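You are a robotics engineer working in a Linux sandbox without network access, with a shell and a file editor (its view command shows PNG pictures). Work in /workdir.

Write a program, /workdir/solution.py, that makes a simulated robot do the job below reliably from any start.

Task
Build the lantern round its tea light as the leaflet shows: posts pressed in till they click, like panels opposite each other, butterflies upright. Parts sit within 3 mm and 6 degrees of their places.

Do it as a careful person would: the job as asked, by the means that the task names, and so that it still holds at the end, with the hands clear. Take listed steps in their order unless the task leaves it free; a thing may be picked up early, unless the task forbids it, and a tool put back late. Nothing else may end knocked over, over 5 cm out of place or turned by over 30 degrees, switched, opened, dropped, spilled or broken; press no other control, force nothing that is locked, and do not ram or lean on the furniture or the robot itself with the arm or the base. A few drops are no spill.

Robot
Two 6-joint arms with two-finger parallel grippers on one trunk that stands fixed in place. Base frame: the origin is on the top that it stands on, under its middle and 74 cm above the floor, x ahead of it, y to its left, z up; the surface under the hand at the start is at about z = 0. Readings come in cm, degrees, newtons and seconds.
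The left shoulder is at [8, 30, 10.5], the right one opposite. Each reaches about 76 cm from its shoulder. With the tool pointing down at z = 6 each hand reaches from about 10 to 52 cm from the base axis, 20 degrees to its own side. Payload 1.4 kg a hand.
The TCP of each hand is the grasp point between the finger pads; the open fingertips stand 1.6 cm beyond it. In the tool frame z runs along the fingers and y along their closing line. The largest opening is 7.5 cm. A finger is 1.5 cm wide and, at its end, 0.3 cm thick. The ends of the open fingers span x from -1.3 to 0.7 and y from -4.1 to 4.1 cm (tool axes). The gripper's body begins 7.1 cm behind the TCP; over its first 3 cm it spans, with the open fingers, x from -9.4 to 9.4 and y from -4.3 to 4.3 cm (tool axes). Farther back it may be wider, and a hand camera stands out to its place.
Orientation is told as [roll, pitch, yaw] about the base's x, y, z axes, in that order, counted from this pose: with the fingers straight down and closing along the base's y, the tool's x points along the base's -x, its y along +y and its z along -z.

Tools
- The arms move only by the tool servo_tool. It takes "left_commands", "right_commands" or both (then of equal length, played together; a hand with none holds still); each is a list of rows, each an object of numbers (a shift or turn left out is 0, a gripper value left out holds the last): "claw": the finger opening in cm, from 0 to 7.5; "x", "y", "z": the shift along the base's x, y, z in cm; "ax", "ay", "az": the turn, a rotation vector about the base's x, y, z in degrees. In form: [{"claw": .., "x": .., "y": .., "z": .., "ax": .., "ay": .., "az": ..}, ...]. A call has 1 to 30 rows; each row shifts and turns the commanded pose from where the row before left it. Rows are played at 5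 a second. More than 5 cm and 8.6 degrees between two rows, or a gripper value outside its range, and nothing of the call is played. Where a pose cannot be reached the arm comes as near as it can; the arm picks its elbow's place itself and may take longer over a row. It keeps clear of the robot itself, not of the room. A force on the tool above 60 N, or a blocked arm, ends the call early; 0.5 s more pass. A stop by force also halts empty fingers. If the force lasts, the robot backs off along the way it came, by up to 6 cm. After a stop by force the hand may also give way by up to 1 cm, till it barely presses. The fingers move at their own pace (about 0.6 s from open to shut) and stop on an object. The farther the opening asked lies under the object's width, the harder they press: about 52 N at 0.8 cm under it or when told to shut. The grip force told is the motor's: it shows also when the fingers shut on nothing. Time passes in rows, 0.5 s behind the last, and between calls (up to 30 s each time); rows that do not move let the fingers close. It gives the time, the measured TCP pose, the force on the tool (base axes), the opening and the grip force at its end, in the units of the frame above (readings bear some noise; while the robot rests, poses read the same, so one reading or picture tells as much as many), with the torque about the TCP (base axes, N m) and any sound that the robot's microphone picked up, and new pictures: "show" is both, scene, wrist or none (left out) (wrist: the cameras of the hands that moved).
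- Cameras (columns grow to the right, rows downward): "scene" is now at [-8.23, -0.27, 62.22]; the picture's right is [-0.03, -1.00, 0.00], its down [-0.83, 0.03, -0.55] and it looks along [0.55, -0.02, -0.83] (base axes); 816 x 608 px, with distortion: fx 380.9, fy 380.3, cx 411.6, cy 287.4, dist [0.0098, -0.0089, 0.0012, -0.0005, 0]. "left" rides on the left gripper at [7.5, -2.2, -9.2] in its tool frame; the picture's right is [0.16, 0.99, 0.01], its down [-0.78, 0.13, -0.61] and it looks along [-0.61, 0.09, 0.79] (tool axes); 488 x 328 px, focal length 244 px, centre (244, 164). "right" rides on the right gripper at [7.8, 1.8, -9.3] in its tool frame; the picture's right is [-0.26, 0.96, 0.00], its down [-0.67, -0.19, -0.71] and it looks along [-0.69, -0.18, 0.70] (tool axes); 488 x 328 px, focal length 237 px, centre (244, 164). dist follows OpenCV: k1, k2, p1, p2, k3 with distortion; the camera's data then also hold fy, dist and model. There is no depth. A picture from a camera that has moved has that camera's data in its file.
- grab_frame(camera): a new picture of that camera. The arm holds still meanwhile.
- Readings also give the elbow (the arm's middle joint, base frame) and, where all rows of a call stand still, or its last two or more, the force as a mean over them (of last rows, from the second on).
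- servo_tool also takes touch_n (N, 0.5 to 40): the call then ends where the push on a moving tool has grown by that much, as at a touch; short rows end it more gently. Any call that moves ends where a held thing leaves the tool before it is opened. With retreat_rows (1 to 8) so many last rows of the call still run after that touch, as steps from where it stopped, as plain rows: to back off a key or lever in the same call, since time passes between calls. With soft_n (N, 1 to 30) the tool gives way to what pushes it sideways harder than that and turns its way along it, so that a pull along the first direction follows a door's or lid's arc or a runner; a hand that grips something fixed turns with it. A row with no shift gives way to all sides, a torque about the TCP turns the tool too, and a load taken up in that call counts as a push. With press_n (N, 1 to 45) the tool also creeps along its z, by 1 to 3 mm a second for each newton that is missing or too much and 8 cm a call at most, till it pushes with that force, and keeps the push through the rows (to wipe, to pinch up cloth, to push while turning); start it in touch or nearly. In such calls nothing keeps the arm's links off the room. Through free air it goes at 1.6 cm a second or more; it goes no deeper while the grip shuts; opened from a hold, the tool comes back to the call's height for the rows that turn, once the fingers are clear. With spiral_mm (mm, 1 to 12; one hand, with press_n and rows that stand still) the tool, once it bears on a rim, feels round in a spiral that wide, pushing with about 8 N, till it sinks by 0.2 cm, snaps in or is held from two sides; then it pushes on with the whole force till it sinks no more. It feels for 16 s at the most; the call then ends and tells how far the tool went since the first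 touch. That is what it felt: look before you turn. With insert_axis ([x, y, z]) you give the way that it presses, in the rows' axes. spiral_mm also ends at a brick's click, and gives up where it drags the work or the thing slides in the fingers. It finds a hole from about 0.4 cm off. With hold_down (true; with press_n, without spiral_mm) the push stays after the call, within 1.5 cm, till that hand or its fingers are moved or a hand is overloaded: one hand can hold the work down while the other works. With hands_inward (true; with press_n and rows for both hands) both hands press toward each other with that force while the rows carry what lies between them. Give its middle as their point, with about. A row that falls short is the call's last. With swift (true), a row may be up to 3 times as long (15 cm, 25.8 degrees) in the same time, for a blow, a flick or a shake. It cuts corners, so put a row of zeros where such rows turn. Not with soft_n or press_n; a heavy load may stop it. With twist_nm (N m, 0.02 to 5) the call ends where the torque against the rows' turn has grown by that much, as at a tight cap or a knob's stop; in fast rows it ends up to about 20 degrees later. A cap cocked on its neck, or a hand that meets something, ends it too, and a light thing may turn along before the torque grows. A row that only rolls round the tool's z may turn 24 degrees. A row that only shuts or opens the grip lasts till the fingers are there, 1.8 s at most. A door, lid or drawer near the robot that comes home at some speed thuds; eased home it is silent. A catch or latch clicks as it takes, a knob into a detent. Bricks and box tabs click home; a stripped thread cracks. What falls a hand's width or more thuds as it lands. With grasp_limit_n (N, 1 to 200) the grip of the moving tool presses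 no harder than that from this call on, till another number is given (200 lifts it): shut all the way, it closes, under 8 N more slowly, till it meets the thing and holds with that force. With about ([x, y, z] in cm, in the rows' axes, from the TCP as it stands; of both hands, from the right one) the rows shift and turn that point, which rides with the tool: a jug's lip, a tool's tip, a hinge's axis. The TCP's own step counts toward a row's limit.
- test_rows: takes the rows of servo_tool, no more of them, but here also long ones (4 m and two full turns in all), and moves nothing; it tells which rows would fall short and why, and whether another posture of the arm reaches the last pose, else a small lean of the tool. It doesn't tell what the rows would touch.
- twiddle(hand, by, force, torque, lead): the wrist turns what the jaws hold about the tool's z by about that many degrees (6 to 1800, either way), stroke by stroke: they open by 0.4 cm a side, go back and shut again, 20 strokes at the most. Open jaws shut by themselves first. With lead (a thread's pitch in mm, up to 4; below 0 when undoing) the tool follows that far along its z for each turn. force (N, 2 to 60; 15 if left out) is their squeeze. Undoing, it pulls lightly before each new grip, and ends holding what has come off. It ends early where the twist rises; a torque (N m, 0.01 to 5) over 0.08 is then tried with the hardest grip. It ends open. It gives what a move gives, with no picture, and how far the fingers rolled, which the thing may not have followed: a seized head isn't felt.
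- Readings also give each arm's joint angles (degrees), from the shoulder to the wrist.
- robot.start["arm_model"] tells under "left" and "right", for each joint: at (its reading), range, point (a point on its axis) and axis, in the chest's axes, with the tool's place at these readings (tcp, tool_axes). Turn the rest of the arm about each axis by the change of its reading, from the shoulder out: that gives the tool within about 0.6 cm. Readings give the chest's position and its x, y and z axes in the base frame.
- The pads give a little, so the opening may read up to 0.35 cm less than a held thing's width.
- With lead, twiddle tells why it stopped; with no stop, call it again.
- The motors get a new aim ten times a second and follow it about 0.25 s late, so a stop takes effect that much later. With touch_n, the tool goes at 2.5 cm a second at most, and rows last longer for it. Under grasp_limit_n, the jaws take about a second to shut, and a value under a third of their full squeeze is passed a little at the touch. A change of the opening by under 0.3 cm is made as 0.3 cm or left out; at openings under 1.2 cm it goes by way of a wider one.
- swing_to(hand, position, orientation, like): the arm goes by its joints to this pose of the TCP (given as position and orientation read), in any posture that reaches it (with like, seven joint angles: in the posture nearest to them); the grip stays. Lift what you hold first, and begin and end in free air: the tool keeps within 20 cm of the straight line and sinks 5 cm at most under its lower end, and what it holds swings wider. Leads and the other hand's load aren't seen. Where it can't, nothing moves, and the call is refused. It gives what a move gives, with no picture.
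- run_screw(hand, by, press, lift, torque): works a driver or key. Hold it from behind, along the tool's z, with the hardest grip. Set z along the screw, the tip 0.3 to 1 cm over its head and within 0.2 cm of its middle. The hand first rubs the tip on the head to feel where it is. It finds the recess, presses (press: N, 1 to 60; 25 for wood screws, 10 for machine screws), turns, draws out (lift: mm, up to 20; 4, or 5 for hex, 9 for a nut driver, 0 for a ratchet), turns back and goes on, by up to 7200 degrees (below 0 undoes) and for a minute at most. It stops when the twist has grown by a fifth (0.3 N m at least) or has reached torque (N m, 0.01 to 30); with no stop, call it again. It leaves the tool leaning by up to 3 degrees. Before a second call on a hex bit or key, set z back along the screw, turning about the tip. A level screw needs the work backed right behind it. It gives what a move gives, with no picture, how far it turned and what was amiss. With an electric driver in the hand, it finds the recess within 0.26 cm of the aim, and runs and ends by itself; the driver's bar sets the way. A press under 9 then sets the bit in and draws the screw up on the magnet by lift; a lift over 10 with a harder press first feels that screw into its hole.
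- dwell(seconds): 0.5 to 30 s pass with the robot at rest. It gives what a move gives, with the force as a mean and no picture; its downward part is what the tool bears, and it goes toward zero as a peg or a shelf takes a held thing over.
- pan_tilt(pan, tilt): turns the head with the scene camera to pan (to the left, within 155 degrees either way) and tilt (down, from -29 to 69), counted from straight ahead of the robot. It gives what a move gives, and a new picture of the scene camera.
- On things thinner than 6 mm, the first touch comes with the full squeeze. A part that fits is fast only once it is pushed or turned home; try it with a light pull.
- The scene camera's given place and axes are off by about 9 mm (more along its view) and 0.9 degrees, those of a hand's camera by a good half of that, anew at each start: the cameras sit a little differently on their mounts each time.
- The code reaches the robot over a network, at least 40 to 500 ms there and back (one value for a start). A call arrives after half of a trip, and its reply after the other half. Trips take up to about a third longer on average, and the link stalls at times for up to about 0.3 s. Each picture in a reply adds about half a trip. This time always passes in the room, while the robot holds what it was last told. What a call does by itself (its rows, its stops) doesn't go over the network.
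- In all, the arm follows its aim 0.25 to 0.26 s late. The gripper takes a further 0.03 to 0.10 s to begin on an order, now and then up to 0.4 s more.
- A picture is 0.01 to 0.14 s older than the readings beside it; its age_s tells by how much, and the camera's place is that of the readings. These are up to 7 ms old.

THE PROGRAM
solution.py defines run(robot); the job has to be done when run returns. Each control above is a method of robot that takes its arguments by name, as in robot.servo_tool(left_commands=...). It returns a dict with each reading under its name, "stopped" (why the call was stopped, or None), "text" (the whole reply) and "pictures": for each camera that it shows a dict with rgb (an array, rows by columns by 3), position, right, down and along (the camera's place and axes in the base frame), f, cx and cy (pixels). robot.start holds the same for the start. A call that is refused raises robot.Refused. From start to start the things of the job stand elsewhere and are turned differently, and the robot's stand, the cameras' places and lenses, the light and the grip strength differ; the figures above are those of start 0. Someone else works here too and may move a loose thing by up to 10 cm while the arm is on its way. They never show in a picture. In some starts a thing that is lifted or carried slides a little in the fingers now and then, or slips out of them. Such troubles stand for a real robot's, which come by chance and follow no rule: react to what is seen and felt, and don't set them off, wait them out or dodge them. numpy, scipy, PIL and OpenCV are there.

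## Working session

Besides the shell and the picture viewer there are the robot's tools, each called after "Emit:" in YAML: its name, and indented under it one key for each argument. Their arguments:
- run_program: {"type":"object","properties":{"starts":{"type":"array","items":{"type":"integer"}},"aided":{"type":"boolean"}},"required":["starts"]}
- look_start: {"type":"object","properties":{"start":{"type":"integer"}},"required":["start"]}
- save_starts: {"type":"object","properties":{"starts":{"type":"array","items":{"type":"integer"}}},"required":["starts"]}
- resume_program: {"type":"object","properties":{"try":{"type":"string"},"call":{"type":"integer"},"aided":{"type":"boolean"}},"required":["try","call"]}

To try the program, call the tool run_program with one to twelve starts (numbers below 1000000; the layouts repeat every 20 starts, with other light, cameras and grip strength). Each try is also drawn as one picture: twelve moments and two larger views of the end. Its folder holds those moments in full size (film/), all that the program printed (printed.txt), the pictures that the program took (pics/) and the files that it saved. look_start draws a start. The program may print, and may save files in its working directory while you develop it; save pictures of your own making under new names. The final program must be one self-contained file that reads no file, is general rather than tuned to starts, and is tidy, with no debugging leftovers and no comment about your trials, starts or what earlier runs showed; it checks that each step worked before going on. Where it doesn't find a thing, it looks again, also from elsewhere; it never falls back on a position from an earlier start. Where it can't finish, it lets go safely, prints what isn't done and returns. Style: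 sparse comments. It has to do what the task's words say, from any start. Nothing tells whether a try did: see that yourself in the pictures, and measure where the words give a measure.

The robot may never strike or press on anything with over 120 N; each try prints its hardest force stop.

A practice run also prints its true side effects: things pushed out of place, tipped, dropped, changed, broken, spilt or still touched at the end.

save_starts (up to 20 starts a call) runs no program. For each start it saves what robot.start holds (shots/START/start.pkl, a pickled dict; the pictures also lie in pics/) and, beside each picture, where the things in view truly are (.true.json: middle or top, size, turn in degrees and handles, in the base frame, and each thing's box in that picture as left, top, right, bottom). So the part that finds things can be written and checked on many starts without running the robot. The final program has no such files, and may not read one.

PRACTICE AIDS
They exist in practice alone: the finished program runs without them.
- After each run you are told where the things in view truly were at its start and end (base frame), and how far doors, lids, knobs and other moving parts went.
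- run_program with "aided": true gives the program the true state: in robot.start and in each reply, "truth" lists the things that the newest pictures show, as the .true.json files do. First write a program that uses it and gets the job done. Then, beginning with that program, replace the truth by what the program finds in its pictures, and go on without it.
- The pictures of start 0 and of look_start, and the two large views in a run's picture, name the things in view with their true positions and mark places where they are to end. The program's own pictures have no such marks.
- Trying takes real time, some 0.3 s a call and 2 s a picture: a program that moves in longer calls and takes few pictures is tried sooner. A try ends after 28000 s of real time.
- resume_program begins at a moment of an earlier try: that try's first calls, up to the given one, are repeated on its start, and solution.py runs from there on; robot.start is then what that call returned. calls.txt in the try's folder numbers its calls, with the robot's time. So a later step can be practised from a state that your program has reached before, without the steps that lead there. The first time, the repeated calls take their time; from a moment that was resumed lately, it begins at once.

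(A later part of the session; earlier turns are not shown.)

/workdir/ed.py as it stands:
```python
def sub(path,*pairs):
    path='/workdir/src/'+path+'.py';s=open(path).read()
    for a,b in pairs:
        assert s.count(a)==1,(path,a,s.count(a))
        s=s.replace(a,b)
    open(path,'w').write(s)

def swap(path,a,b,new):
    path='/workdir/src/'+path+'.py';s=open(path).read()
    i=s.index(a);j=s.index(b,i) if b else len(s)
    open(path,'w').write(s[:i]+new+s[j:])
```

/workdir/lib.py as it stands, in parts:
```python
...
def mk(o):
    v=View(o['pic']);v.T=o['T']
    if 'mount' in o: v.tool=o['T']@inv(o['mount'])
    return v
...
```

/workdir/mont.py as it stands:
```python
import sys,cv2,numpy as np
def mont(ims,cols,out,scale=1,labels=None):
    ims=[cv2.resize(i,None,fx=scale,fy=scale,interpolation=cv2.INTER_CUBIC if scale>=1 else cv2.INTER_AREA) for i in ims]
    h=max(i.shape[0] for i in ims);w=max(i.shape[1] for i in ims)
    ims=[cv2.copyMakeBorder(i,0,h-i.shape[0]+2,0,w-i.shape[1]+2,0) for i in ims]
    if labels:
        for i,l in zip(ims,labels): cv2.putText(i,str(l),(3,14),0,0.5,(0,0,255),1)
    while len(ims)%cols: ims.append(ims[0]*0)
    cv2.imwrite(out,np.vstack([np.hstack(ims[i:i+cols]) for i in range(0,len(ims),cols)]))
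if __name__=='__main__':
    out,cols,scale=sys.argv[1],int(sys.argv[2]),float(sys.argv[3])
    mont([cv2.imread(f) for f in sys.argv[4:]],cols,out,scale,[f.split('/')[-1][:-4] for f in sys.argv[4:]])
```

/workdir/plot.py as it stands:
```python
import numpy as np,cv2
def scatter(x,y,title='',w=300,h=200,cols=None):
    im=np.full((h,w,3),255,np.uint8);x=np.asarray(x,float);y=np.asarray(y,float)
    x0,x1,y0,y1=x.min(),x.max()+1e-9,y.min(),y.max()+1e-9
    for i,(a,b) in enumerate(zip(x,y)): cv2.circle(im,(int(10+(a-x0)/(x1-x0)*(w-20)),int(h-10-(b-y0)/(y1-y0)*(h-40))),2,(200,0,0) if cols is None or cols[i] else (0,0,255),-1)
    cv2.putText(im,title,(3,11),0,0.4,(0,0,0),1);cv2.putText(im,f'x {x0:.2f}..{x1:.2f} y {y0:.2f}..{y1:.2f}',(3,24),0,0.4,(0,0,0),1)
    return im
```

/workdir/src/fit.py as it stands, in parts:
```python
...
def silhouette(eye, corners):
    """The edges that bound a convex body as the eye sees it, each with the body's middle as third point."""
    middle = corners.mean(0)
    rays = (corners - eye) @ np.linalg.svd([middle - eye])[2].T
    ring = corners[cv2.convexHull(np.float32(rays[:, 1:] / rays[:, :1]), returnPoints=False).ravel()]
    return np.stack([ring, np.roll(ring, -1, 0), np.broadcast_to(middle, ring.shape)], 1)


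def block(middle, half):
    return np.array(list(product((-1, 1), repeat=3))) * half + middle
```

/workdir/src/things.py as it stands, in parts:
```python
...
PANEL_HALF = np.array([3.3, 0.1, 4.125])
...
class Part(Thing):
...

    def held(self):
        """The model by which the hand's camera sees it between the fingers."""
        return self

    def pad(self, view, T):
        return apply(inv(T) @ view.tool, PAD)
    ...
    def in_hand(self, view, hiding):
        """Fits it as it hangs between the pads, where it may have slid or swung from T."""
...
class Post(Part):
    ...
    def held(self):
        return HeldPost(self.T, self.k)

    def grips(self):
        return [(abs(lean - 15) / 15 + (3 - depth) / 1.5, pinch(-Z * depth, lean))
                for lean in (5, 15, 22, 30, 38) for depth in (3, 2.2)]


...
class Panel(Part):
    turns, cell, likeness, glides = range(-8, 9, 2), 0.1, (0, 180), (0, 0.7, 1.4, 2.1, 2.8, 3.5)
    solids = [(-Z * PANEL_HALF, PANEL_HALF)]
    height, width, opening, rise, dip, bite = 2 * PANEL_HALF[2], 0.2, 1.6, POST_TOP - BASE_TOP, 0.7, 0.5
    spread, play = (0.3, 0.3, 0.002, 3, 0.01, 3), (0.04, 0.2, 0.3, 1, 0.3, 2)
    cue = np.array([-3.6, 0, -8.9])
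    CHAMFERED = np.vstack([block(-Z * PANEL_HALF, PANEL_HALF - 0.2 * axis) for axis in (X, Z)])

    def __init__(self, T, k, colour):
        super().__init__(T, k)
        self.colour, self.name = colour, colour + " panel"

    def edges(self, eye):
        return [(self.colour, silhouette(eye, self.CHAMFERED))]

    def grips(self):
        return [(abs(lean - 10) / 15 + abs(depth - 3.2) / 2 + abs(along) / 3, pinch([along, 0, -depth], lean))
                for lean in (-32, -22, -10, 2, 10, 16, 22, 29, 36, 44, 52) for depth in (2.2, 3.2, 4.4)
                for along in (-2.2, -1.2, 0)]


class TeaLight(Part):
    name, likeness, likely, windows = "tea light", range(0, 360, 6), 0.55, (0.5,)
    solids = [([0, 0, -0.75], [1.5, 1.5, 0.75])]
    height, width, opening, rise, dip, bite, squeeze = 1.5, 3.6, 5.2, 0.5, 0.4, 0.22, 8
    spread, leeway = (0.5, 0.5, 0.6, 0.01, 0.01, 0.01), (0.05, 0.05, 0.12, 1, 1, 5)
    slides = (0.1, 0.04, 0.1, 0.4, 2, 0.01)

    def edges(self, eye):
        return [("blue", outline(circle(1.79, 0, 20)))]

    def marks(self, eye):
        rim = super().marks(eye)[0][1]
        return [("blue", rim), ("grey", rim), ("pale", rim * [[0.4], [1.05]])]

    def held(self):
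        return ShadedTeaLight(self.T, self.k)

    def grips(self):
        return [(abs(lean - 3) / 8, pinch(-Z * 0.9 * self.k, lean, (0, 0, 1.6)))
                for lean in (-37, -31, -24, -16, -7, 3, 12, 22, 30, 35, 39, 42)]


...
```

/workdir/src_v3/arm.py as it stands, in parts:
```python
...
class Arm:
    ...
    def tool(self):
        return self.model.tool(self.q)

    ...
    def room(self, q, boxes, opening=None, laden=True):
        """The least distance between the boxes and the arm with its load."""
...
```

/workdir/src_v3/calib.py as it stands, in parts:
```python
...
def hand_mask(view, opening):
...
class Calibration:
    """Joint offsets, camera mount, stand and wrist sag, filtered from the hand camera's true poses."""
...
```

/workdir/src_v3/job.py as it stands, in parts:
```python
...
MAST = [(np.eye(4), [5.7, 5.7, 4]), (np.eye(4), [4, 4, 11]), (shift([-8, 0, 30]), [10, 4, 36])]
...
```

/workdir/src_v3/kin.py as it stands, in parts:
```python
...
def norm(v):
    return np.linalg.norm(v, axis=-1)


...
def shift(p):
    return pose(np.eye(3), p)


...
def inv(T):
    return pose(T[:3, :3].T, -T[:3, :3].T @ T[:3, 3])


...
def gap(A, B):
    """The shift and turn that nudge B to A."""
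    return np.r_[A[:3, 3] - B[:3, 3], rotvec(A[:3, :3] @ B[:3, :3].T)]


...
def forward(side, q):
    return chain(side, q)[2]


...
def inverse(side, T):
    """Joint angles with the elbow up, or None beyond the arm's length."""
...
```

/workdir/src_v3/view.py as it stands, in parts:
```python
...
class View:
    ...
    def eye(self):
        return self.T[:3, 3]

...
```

View /workdir/v/a.png

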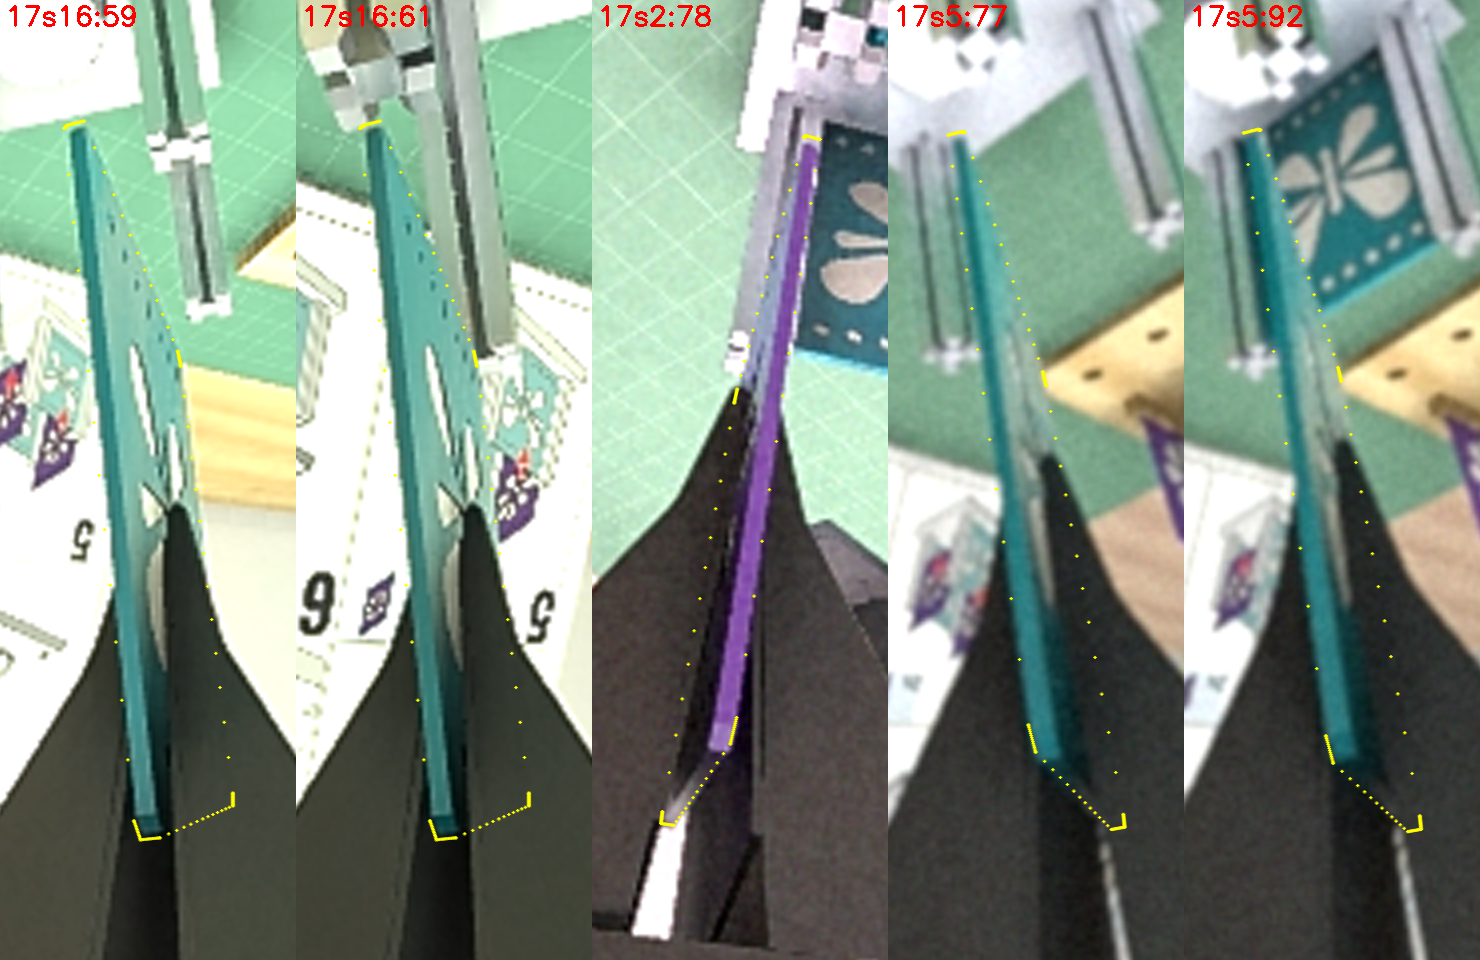

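```bash
cd /workdir && cat > e1.py <<'E'
from ed import *
sub('things',('''    CHAMFERED = np.vstack([block(-Z * PANEL_HALF, PANEL_HALF - 0.2 * axis) for axis in (X, Z)])
''','''    RIM = np.vstack([s * np.array([[3.3, 0, 3.9], [3.08, 0, 4.125], [-3.08, 0, 4.125], [-3.3, 0, 3.9]])
                     for s in (1, -1)]) - Z * PANEL_HALF
'''),
('silhouette(eye, self.CHAMFERED)','silhouette(eye, np.vstack([self.RIM + Y * 0.1, self.RIM - Y * 0.1]))'),
('''    def grips(self):
        return [(abs(lean - 10) / 15 + abs(depth''','''    def held(self):
        return HeldPanel(self.T, self.k, self.colour)

    def grips(self):
        return [(abs(lean - 10) / 15 + abs(depth'''),
('''class TeaLight(Part):''','''class HeldPanel(Panel):
    """Seen edge-on, its face mirrors the surroundings; only the rim keeps its colour."""

    solids, slides = (), (0.1, 0.04, 0.2, 0.4, 0.3, 0.5)

    def edges(self, eye):
        a, b = self.RIM, np.roll(self.RIM, -1, 0)
        seen = np.cross(b - a, eye - a)[:, 1] > 0
        sides = [np.stack([a + Y * y, b + Y * y, a], 1)[seen] for y in (0.1, -0.1)]
        ends = [np.stack([p + Y * 0.1, p - Y * 0.1, (a + b) / 2], 1)[seen & ~np.roll(seen, step)]
                for p, step in ((a, 1), (b, -1))]
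        return [(self.colour, np.vstack(sides + ends * 6))]

    def slipped(self, view):
        return [self.T @ shift([x, 0, z]) for x in np.arange(-0.45, 0.5, 0.15) for z in np.arange(-2.4, 0.7, 0.12)]


class TeaLight(Part):'''))
E
python3 e1.py; cat > t34.py <<'E'
from lib import *
from itertools import groupby
D=[d for d in pickle.load(open('held.pkl','rb')) if d['kind'] in('teal','purple')]
def mkv(d):
    v=mk(d['o']);T,tool=v.T,v.tool;v.T,v.tool=d['o']['mount'],np.eye(4);v.hand=hand_mask(v,d['o']['open']);v.T,v.tool=T,tool;return v
G=[list(g) for _,g in groupby(D,lambda d:(d['name'],d['first']))]
E=[]
for g in G:
    o=''
    for d in g[:3]:
        v=mkv(d);m=HeldPanel(v.tool@d['hold'],d['k'],d['kind']);f=m.in_hand(v,[]);c=shift(-Z*4.125*d['k']);e=gap(inv(m.T@c)@f.T@c,np.eye(4))
        E.append(np.r_[e[:3]-d['off'],e[4],f.share]);o+=f" | {f.share:.2f} {e[0]:5.2f} {e[2]:5.2f} sw {e[4]:4.1f} T {d['off'][0]:5.2f} {d['off'][2]:5.2f}"
    print(g[0]['name'],g[0]['i'],o)
E=np.array(E);print(np.median(E,0),np.median(np.abs(E-np.median(E,0)),0)*1.5,E.std(0))
E
python3 t34.py
```

```text
17s0 65  | 0.84 -0.12 -0.05 sw  0.1 T -0.19 -0.04 | 0.91 -0.28  0.04 sw  0.3 T -0.15  0.03 | 0.90 -0.13 -0.04 sw  0.2 T -0.18 -0.06
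17s0 79  | 0.82  0.06  0.08 sw -0.0 T  0.08 -0.00 | 0.83  0.09  0.05 sw -0.0 T  0.15 -0.03 | 0.82  0.08  0.05 sw -0.0 T  0.12 -0.08
17s0 89  | 0.57  0.02  0.05 sw  0.0 T -0.06  0.04 | 0.86  0.03  0.03 sw -0.0 T -0.10 -0.03 | 0.88  0.03  0.02 sw -0.0 T -0.06  0.02
17s0 98  | 0.65  0.04 -0.53 sw -0.3 T -0.02 -0.53 | 0.75  0.03 -0.55 sw -0.3 T -0.05 -0.49 | 0.64  0.07 -0.64 sw  0.1 T -0.08 -0.58
17s1 84  | 0.81 -0.09 -0.04 sw  0.1 T -0.04 -0.02 | 0.56 -0.08 -0.00 sw  0.1 T  0.01  0.03 | 0.60 -0.07 -0.04 sw  0.1 T -0.00  0.05
17s1 95  | 0.80  0.04  0.03 sw -0.0 T  0.02  0.12 | 0.68  0.09 -0.01 sw  0.1 T  0.23  0.07 | 0.67  0.04  0.04 sw -0.0 T  0.21  0.14
17s1 104  | 0.67 -0.14 -0.06 sw  0.1 T -0.13  0.08 | 0.78 -0.04 -0.09 sw  0.0 T -0.30  0.14 | 0.80  0.15 -0.35 sw -0.0 T -0.30  0.07
17s1 119  | 0.68  0.02 -0.19 sw -0.1 T -0.07 -0.20 | 0.82  0.03 -0.17 sw -0.1 T  0.12 -0.20 | 0.89  0.21 -0.43 sw  0.1 T  0.17 -0.19
17s16 59  | 0.87  0.29 -0.36 sw -0.0 T  0.02 -0.07 | 0.80  0.27 -0.16 sw -0.0 T  0.12 -0.06 | 0.76  0.27 -0.17 sw -0.0 T  0.04 -0.03
17s16 70  | 0.91 -0.02  0.02 sw  0.0 T -0.05 -0.04 | 0.87  0.02 -0.03 sw -0.0 T -0.07 -0.05 | 0.89  0.14 -0.26 sw  0.0 T  0.00 -0.02
17s16 79  | 0.48  0.01  0.12 sw  0.1 T  0.19 -0.04 | 0.73  0.04  0.09 sw  0.0 T  0.12 -0.05 | 0.75  0.04  0.12 sw  0.0 T  0.20 -0.03
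17s16 91  | 0.55  0.01  0.06 sw  0.0 T -0.01  0.01 | 0.54  0.00  0.09 sw  0.0 T -0.03  0.02 | 0.52  0.00  0.07 sw  0.0 T -0.04 -0.01
17s2 59  | 0.84  0.01 -0.01 sw -0.0 T  0.02 -0.06 | 0.83 -0.01  0.03 sw  0.0 T  0.04  0.01 | 0.85  0.13 -0.22 sw  0.0 T  0.02  0.01
17s2 68  | 0.86 -0.18 -0.17 sw  0.2 T -0.31  0.08 | 0.85 -0.19 -0.13 sw  0.2 T -0.26  0.03 | 0.87 -0.15 -0.16 sw  0.1 T -0.28  0.00
17s2 77  | 0.77  0.29 -0.21 sw -0.0 T  0.06  0.10 | 0.80  0.03  0.08 sw -0.0 T -0.05  0.13 | 0.85  0.17 -0.09 sw -0.0 T -0.01  0.09
17s2 220  | 0.79 -0.00  0.07 sw  0.1 T  0.02  0.04 | 0.71  0.25 -0.65 sw  0.2 T  0.11 -0.51 | 0.68  0.27 -0.68 sw  0.2 T  0.01 -0.51
17s4 66  | 0.83 -0.01 -0.14 sw -0.0 T -0.13  0.11 | 0.94 -0.10 -0.16 sw  0.1 T -0.28  0.03 | 0.84 -0.07 -0.05 sw  0.1 T -0.28  0.11
17s4 80  | 0.78 -0.04 -0.10 sw  0.0 T -0.20  0.10 | 0.83 -0.07 -0.08 sw  0.1 T -0.19  0.05 | 0.91  0.14 -0.33 sw  0.0 T -0.09  0.06
17s4 92  | 0.90 -0.03  0.00 sw  0.1 T -0.05 -0.01 | 0.89 -0.03  0.01 sw  0.1 T -0.15  0.02 | 0.92  0.04 -0.08 sw  0.2 T -0.15  0.01
17s4 104  | 0.86  0.08 -0.13 sw  0.2 T -0.02  0.04 | 0.74 -0.01 -0.01 sw  0.0 T  0.04  0.08 | 0.77  0.00 -0.02 sw  0.0 T  0.06  0.01
17s5 77  | 0.86  0.15 -0.10 sw -0.0 T -0.09  0.15 | 0.86  0.02  0.10 sw -0.0 T -0.15  0.14 | 0.86  0.13 -0.04 sw -0.0 T -0.12  0.12
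17s5 92  | 0.65  0.01  0.06 sw  0.0 T -0.01  0.03 | 0.71  0.11 -0.07 sw  0.1 T  0.01  0.05 | 0.53 -0.02 -0.02 sw -0.0 T  0.03  0.04
17s5 104  | 0.89  0.00  0.01 sw  0.0 T  0.03  0.05 | 0.78  0.16 -0.14 sw  0.2 T  0.05 -0.00 | 0.71 -0.02  0.04 sw  0.0 T  0.06  0.01
17s5 120  | 0.77 -0.12 -0.07 sw  0.1 T -0.14  0.03 | 0.89 -0.09 -0.07 sw  0.1 T -0.12 -0.02 | 0.86 -0.05 -0.04 sw  0.1 T -0.15  0.05
17s8 92  | 0.83 -0.05 -0.34 sw -0.1 T  0.05 -0.32 | 0.82 -0.00 -0.38 sw -0.1 T -0.06 -0.40 | 0.84  0.00 -0.41 sw -0.1 T -0.10 -0.40
17s8 102  | 0.89  0.03  0.01 sw -0.0 T  0.08 -0.05 | 0.79  0.04 -0.01 sw -0.0 T  0.16  0.00 | 0.70  0.23 -0.23 sw  0.3 T  0.12  0.03
17s8 111  | 0.81  0.02 -0.02 sw -0.1 T -0.10  0.07 | 0.87  0.01 -0.00 sw -0.1 T  0.05  0.06 | 0.91  0.01 -0.01 sw -0.1 T  0.05  0.06
17s8 148  | 0.88  0.05 -0.01 sw -0.1 T -0.04  0.04 | 0.93  0.03  0.00 sw -0.0 T -0.12 -0.02 | 0.93  0.03 -0.01 sw -0.0 T -0.02  0.02
[ 0.07 -0.01 -0.06  0.01  0.82] [0.12 0.05 0.12 0.08 0.09] [0.12 0.06 0.12 0.1  0.11]
```

```bash
cd /workdir && cat > t34.py <<'E'
from lib import *
from itertools import groupby
D=[d for d in pickle.load(open('held.pkl','rb')) if d['kind'] in('teal','purple')]
def mkv(d):
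    v=mk(d['o']);T,tool=v.T,v.tool;v.T,v.tool=d['o']['mount'],np.eye(4);v.hand=hand_mask(v,d['o']['open']);v.T,v.tool=T,tool;return v
G=[list(g) for _,g in groupby(D,lambda d:(d['name'],d['first']))]
for g in G:
    for d in g[:3]: d['v']=mkv(d)
rim=HeldPanel.edges
def sil(w):
    def f(self,eye):
        e=Panel.edges(self,eye)[0][1];tips=e[e[:,0,1]!=e[:,1,1]];tips=tips[norm(tips[:,0]-tips[:,1])<0.21]
        return [(self.colour,np.vstack([e]+[tips]*w))]
    return f
def both(self,eye): return sil(0)(self,eye)+rim(self,eye)
for name,fn,doubt in (('sil0',sil(0),.025),('sil4',sil(4),.025),('sil4',sil(4),.06),('both',both,.04),('rim',rim,.1)):
  HeldPanel.edges=fn;HeldPanel.doubt=doubt
  for dz in (0,0.5,1.2):
    E=[]
    for g in G:
      for d in g[:3]:
        v=d['v'];T=v.tool@d['hold'];m=HeldPanel(T@shift(Z*dz),d['k'],d['kind']);f=m.in_hand(v,[]);c=shift(-Z*4.125*d['k']);e=gap(inv(T@c)@f.T@c,np.eye(4))
        E.append(np.r_[e[:3]-d['off'],e[4],f.share])
    E=np.array(E);print(name,doubt,dz,np.median(E,0),E.std(0),np.abs(E[:,[0,2]]).max(0),(E[:,4]<.6).sum())
E
python3 t34.py
```

```text
sil0 0.025 0 [ 0.02 -0.    0.01 -0.    0.85] [0.11 0.06 0.08 0.06 0.1 ] [0.29 0.39] 4
sil0 0.025 0.5 [ 0.04 -0.    0.05 -0.01  0.85] [0.12 0.07 0.13 0.05 0.1 ] [0.28 0.46] 3
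sil0 0.025 1.2 [ 0.07 -0.    0.   -0.    0.85] [0.1  0.06 0.18 0.05 0.1 ] [0.3  1.01] 3
sil4 0.025 0 [-0.   -0.    0.01  0.03  0.85] [0.1  0.07 0.09 0.08 0.1 ] [0.26 0.23] 3
sil4 0.025 0.5 [-0.   -0.    0.01  0.02  0.86] [0.11 0.06 0.12 0.07 0.1 ] [0.27 0.46] 3
sil4 0.025 1.2 [ 0.02 -0.   -0.02  0.04  0.86] [0.1  0.06 0.15 0.07 0.1 ] [0.27 1.01] 3
sil4 0.06 0 [-0.   -0.    0.01  0.03  0.85] [0.1  0.07 0.09 0.08 0.1 ] [0.26 0.27] 3
sil4 0.06 0.5 [-0.02 -0.    0.06  0.01  0.85] [0.11 0.07 0.15 0.06 0.1 ] [0.27 0.54] 3
sil4 0.06 1.2 [ 0.02 -0.   -0.02  0.04  0.86] [0.1  0.06 0.19 0.07 0.1 ] [0.27 1.01] 3
both 0.04 0 [ 0.01 -0.01  0.    0.    0.82] [0.1  0.07 0.08 0.12 0.08] [0.3  0.25] 3
both 0.04 0.5 [ 0.01 -0.01  0.03 -0.02  0.83] [0.12 0.07 0.12 0.1  0.08] [0.32 0.36] 2
both 0.04 1.2 [ 0.06 -0.01 -0.06  0.06  0.83] [0.1  0.06 0.1  0.12 0.08] [0.37 0.41] 2
rim 0.1 0 [ 0.02 -0.   -0.02  0.    0.81] [0.1  0.07 0.09 0.08 0.11] [0.25 0.25] 7
rim 0.1 0.5 [ 0.08 -0.01 -0.02 -0.    0.8 ] [0.14 0.06 0.22 0.08 0.12] [0.41 0.87] 8
rim 0.1 1.2 [ 0.12 -0.   -0.14  0.05  0.82] [0.11 0.06 0.27 0.1  0.11] [0.45 1.17] 8
```

```bash
cd /workdir && grep -h -A1 "^STOP" runs/01[3-7]_*/out.txt | cut -c1-200 | head -20; grep -n -B12 -A30 "^STOP.*reach" runs/017_start1/out.txt | grep -v "^[0-9]*-\(left\|right\|chest\|head\|play\|t:\)" | cut -c1-150 | head -30; grep -B6 -A1 "TROUBLE.*out of" runs/017_start2/out.txt | grep -v ^play | cut -c1-150
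```

```text
STOP t: 273.2
left_position: [25.92, 44.15, 16.99]
--
STOP t: 278.5
left_position: [25.92, 44.15, 16.99]
--
STOP t: 1057.7
left_position: [24.74, 43.39, 17.32]
DONE purple panel 1830.7
view 212 left True 1836.7
spot purple panel 0.58 0.93 71 [-0.1  -0.19 -0.    0.01  0.2  -1.12]
PLAN purple panel 4.31 right [-0.42  0.   -1.83] 22.0
view 213 right True 1853.5
spot purple panel 0.39 0.95 94 [-0.06  0.01 -0.   -0.01 -0.36  2.13]
TROUBLE a pose is out of the right arm's reach
view 214 right True 1864.8
spot purple panel 0.51 0.95 84 [-0.01  0.01 -0.    0.    0.25 -0.23]
PLAN purple panel 3.67 right [-0.42  0.   -1.83] 22.0
view 215 right True 1869.6
spot purple panel 0.33 0.94 100 [ 0.    0.2   0.   -0.   -0.29  0.17]
TROUBLE a pose is out of the right arm's reach
```

```bash
cd /workdir && grep -h "out of reach\|^stopped" runs/*/out.txt runs/*/printed.txt 2>/dev/null | cut -c1-260 | sort | uniq -c | sort -rn | head; grep -B22 "out of reach" runs/017_start1/out.txt | grep "^push\|right_pos\|right_joint\|right_ori\|^DIP" ; grep "^push" runs/017_*/out.txt | grep -i "snap\|click" | awk '{print $2}' | sort -n | uniq -c
```

```text
      1 stopped in row 5 (right hand): the held thing left the tool; the commanded pose is now the measured one
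      1 right hand out of reach, approached as far as the arm can: row 2 (row 2: the arm would meet the robot's body; short by 0.3 cm and 1.0 degrees)
      1 right hand out of reach, approached as far as the arm can: row 1 (row 1: the arm would meet the robot's body; short by 3.2 cm and 8.0 degrees)
push 12 [ 0.25 -0.32  9.99] [ 15.71 -12.78   8.26] []
push 18 [ 0.08 -0.59 16.95] [ 15.71 -12.79   8.17] []
push 24 [ 0.65  0.43 22.14] [ 15.64 -12.94   7.96] []
push 30 [ 0.61 -0.74 25.51] [ 15.63 -13.04   7.86] []
push 36 [-0.29 -0.9  29.88] [ 15.63 -13.06   7.83] []
right_position: [16.24, -14.55, 7.37]
right_orientation: [5.0, -9.7, 76.1]
right_joint angles: [54.1, -16.0, 0.0, 129.1, 59.8, 81.7, -21.9]
push 42 [-0.8  0.  29.7] [ 15.63 -13.06   7.83] []
right_position: [14.41, -17.0, 4.29]
right_orientation: [8.4, -1.2, 75.9]
right_joint angles: [54.2, -12.0, 0.0, 134.4, 59.6, 81.7, -21.9]
      7 12
      6 18
      3 24
      2 30
      9 36
```

```bash
cd /workdir && cat t26.py | head -40; cat > t36.py <<'E'
from lib import *
class A(Arm):
    def __init__(s,side,mount): s.side=side;s.model=Calibration(side,mount);s.opening=s.claw=1.3;s.load=np.zeros((0,3))
for r in sorted(glob.glob('runs/017_*')):
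    P=pickle.load(open(r+'/push.pkl','rb'));o=''
    for i,(side,aim,q,F,M,f) in enumerate(P):
        if i+1<len(P) and P[i+1][5]>f and f<36: continue
        a=A(side,shift([7.7,-2*side,-9.3]));o+=f' | {f} {F[2]:.0f}N {a.room(q,MAST):.1f}>{a.room(aim,MAST):.1f} low {a.room(inverse(side,shift(-Z*3)@forward(side,q)),MAST):.1f} dz {gap(forward(side,aim),forward(side,q))[2]:.1f}'
    print(r[9:],o)
E
python3 t36.py
```

```text
from lib import *
from multiprocessing import Pool
cv2.setNumThreads(1)
class Fake:
    def __init__(s,st): s.start=st
    def grab_frame(s,camera): return s.start
def setup(s):
    st=pickle.load(open(f'shots/{s}/start.pkl','rb'));b=Builder(Fake(st));T=json.load(open(f'shots/{s}/pics/000_scene.true.json'))['things']
    z0=T[0]['foot_top_z'][0];k=T[0]['size'][0]/10;b.lantern=Lantern(upright([*T[0]['centre'][:2],0],T[0]['yaw']),k);parts=[]
    for a in b.arms: a.model.x[14]=-z0;a.q=inverse(a.side,tool_pose([26, 44 * a.side, 17], 30 * a.side, 12))
    for t in T:
        if 'yaw' not in t: continue
        P=upright([*t['centre'][:2],t['foot_top_z'][1]-z0],t['yaw']);n=t['name']
        if n.endswith('post'): parts.append(Post(P,k))
        if n.endswith('panel'): parts.append(Panel(P,k,n.split()[0]))
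        if n.endswith('light'): b.tea_light=TeaLight(P,k)
        if n=='lantern roof': b.roof=Roof(P,k)
        if n.endswith('rack'): b.rack=Rack(P@shift(-Z*2.2*k),k)
        if n.endswith('leaflet'): leaf=Leaflet(upright([*t['centre'][:2],0],t['yaw']+90)@shift([-t['size'][1]/2,0,0]))
    b.rack.parts=parts;b.things=[b.lantern,b.rack,b.tea_light,b.roof,leaf]
    return b,k
def f(p): return '---' if len(p)==1 else f"{p[1].hand[0]}{p[0]:.1f}/{np.degrees(np.arcsin(p[3][0,2])):.0f}"
def g(b,q,p): return f(p)+('' if len(p)==1 else f"/{-apply(p[3],PAD)[2]:.0f}/{b.facing(p[1],q,p[3],p[4])[2]}")
def one(s):
    b,k=setup(s);parts=b.rack.parts;tea,roof=b.tea_light,b.roof;o=f'{s:2d}';t0=time.time()
    def put(part,p):
        for g in (b.things,b.rack.parts):
            if part in g: g.remove(part)
        part.T=b.lantern.T@p[4];b.lantern.parts.append(part);b.busy=p[1]
    b.busy=b.arms[1];p=b.plan(tea,shift(Z*2.91*k));o+=' tea '+f(p)+''.join('-' if b.vantage(a,tea.T[:3,3],23) is None else '+' for a in b.arms)
    if len(p)>1: put(tea,p)
    seats=sorted([shift((c*SOCKET+Z*POST_TOP)*k) for c in CORNERS],key=lambda T:-norm((b.lantern.T@T)[:2,3]-[6,30]));o+=' posts';b.busy=b.arms[0]
    for seat in seats:
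        p,part=min(((b.plan(q,seat),q) for q in parts if q.name=='post'),key=lambda x:x[0][0]);o+=f(p)[0];put(part,p)
    pan=sorted(parts,key=lambda p:p.T[0,3]);b.busy=b.arms[0]
    for yaw in (0,180,90,270): o+=' |'+' '.join(g(b,q,b.plan(q,upright([0,0,0],yaw)@shift(np.array([0,SOCKET,9.66])*k))) for q in (pan[0],pan[3]))
    b.busy=b.arms[1]
    return o+' roof '+f(b.plan(roof,shift(Z*14.75*k)))
if __name__=='__main__':
    for o in Pool(2).imap(one,[int(a) for a in sys.argv[1:]] or [s for s in SHOTS if s<20]): print(o)
start0  | 12 11N 11.7>11.9 low 11.7 dz -3.5 | 12 10N 13.5>13.6 low 13.5 dz -2.4 | 12 8N 7.7>7.9 low 7.8 dz -2.5 | 12 10N 9.8>9.9 low 9.9 dz -2.0
start1  | 36 30N 6.4>4.4 low 6.0 dz -3.6 | 36 32N 9.6>7.6 low 9.7 dz -4.8 | 36 30N 2.1>-0.0 low 1.2 dz -3.3 | 42 30N 2.1>2.2 low 1.2 dz 0.1 | 36 30N 6.8>4.6 low 6.6 dz -4.2
start13 
start16  | 24 22N 14.4>13.1 low 15.2 dz -5.0 | 30 25N 8.8>3.9 low 8.6 dz -5.1 | 18 16N 14.7>14.1 low 14.8 dz -4.2 | 24 21N 10.5>9.2 low 10.0 dz -5.8
start2  | 36 31N 14.7>13.9 low 14.8 dz -8.1 | 24 23N 11.1>9.7 low 10.4 dz -6.3 | 30 25N 12.8>11.0 low 13.2 dz -5.1 | 36 30N 6.9>6.3 low 6.0 dz -6.2
start4  | 36 32N 14.0>13.4 low 14.0 dz -7.4 | 36 31N 12.7>11.3 low 13.2 dz -5.5 | 36 30N 10.6>10.5 low 10.6 dz -6.6 | 36 28N 9.9>8.1 low 10.1 dz -4.8
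start5  | 18 13N 6.3>5.3 low 5.8 dz -1.9 | 12 10N 8.9>8.0 low 8.9 dz -1.7 | 18 15N 3.7>4.0 low 3.2 dz -1.7 | 18 15N 5.7>4.4 low 5.4 dz -2.1
start8  | 18 15N 7.8>7.3 low 7.0 dz -2.1 | 12 9N 3.2>2.5 low 2.3 dz -1.2 | 18 14N 10.5>9.5 low 10.6 dz -2.6 | 12 10N 6.8>6.1 low 6.5 dz -1.7
```

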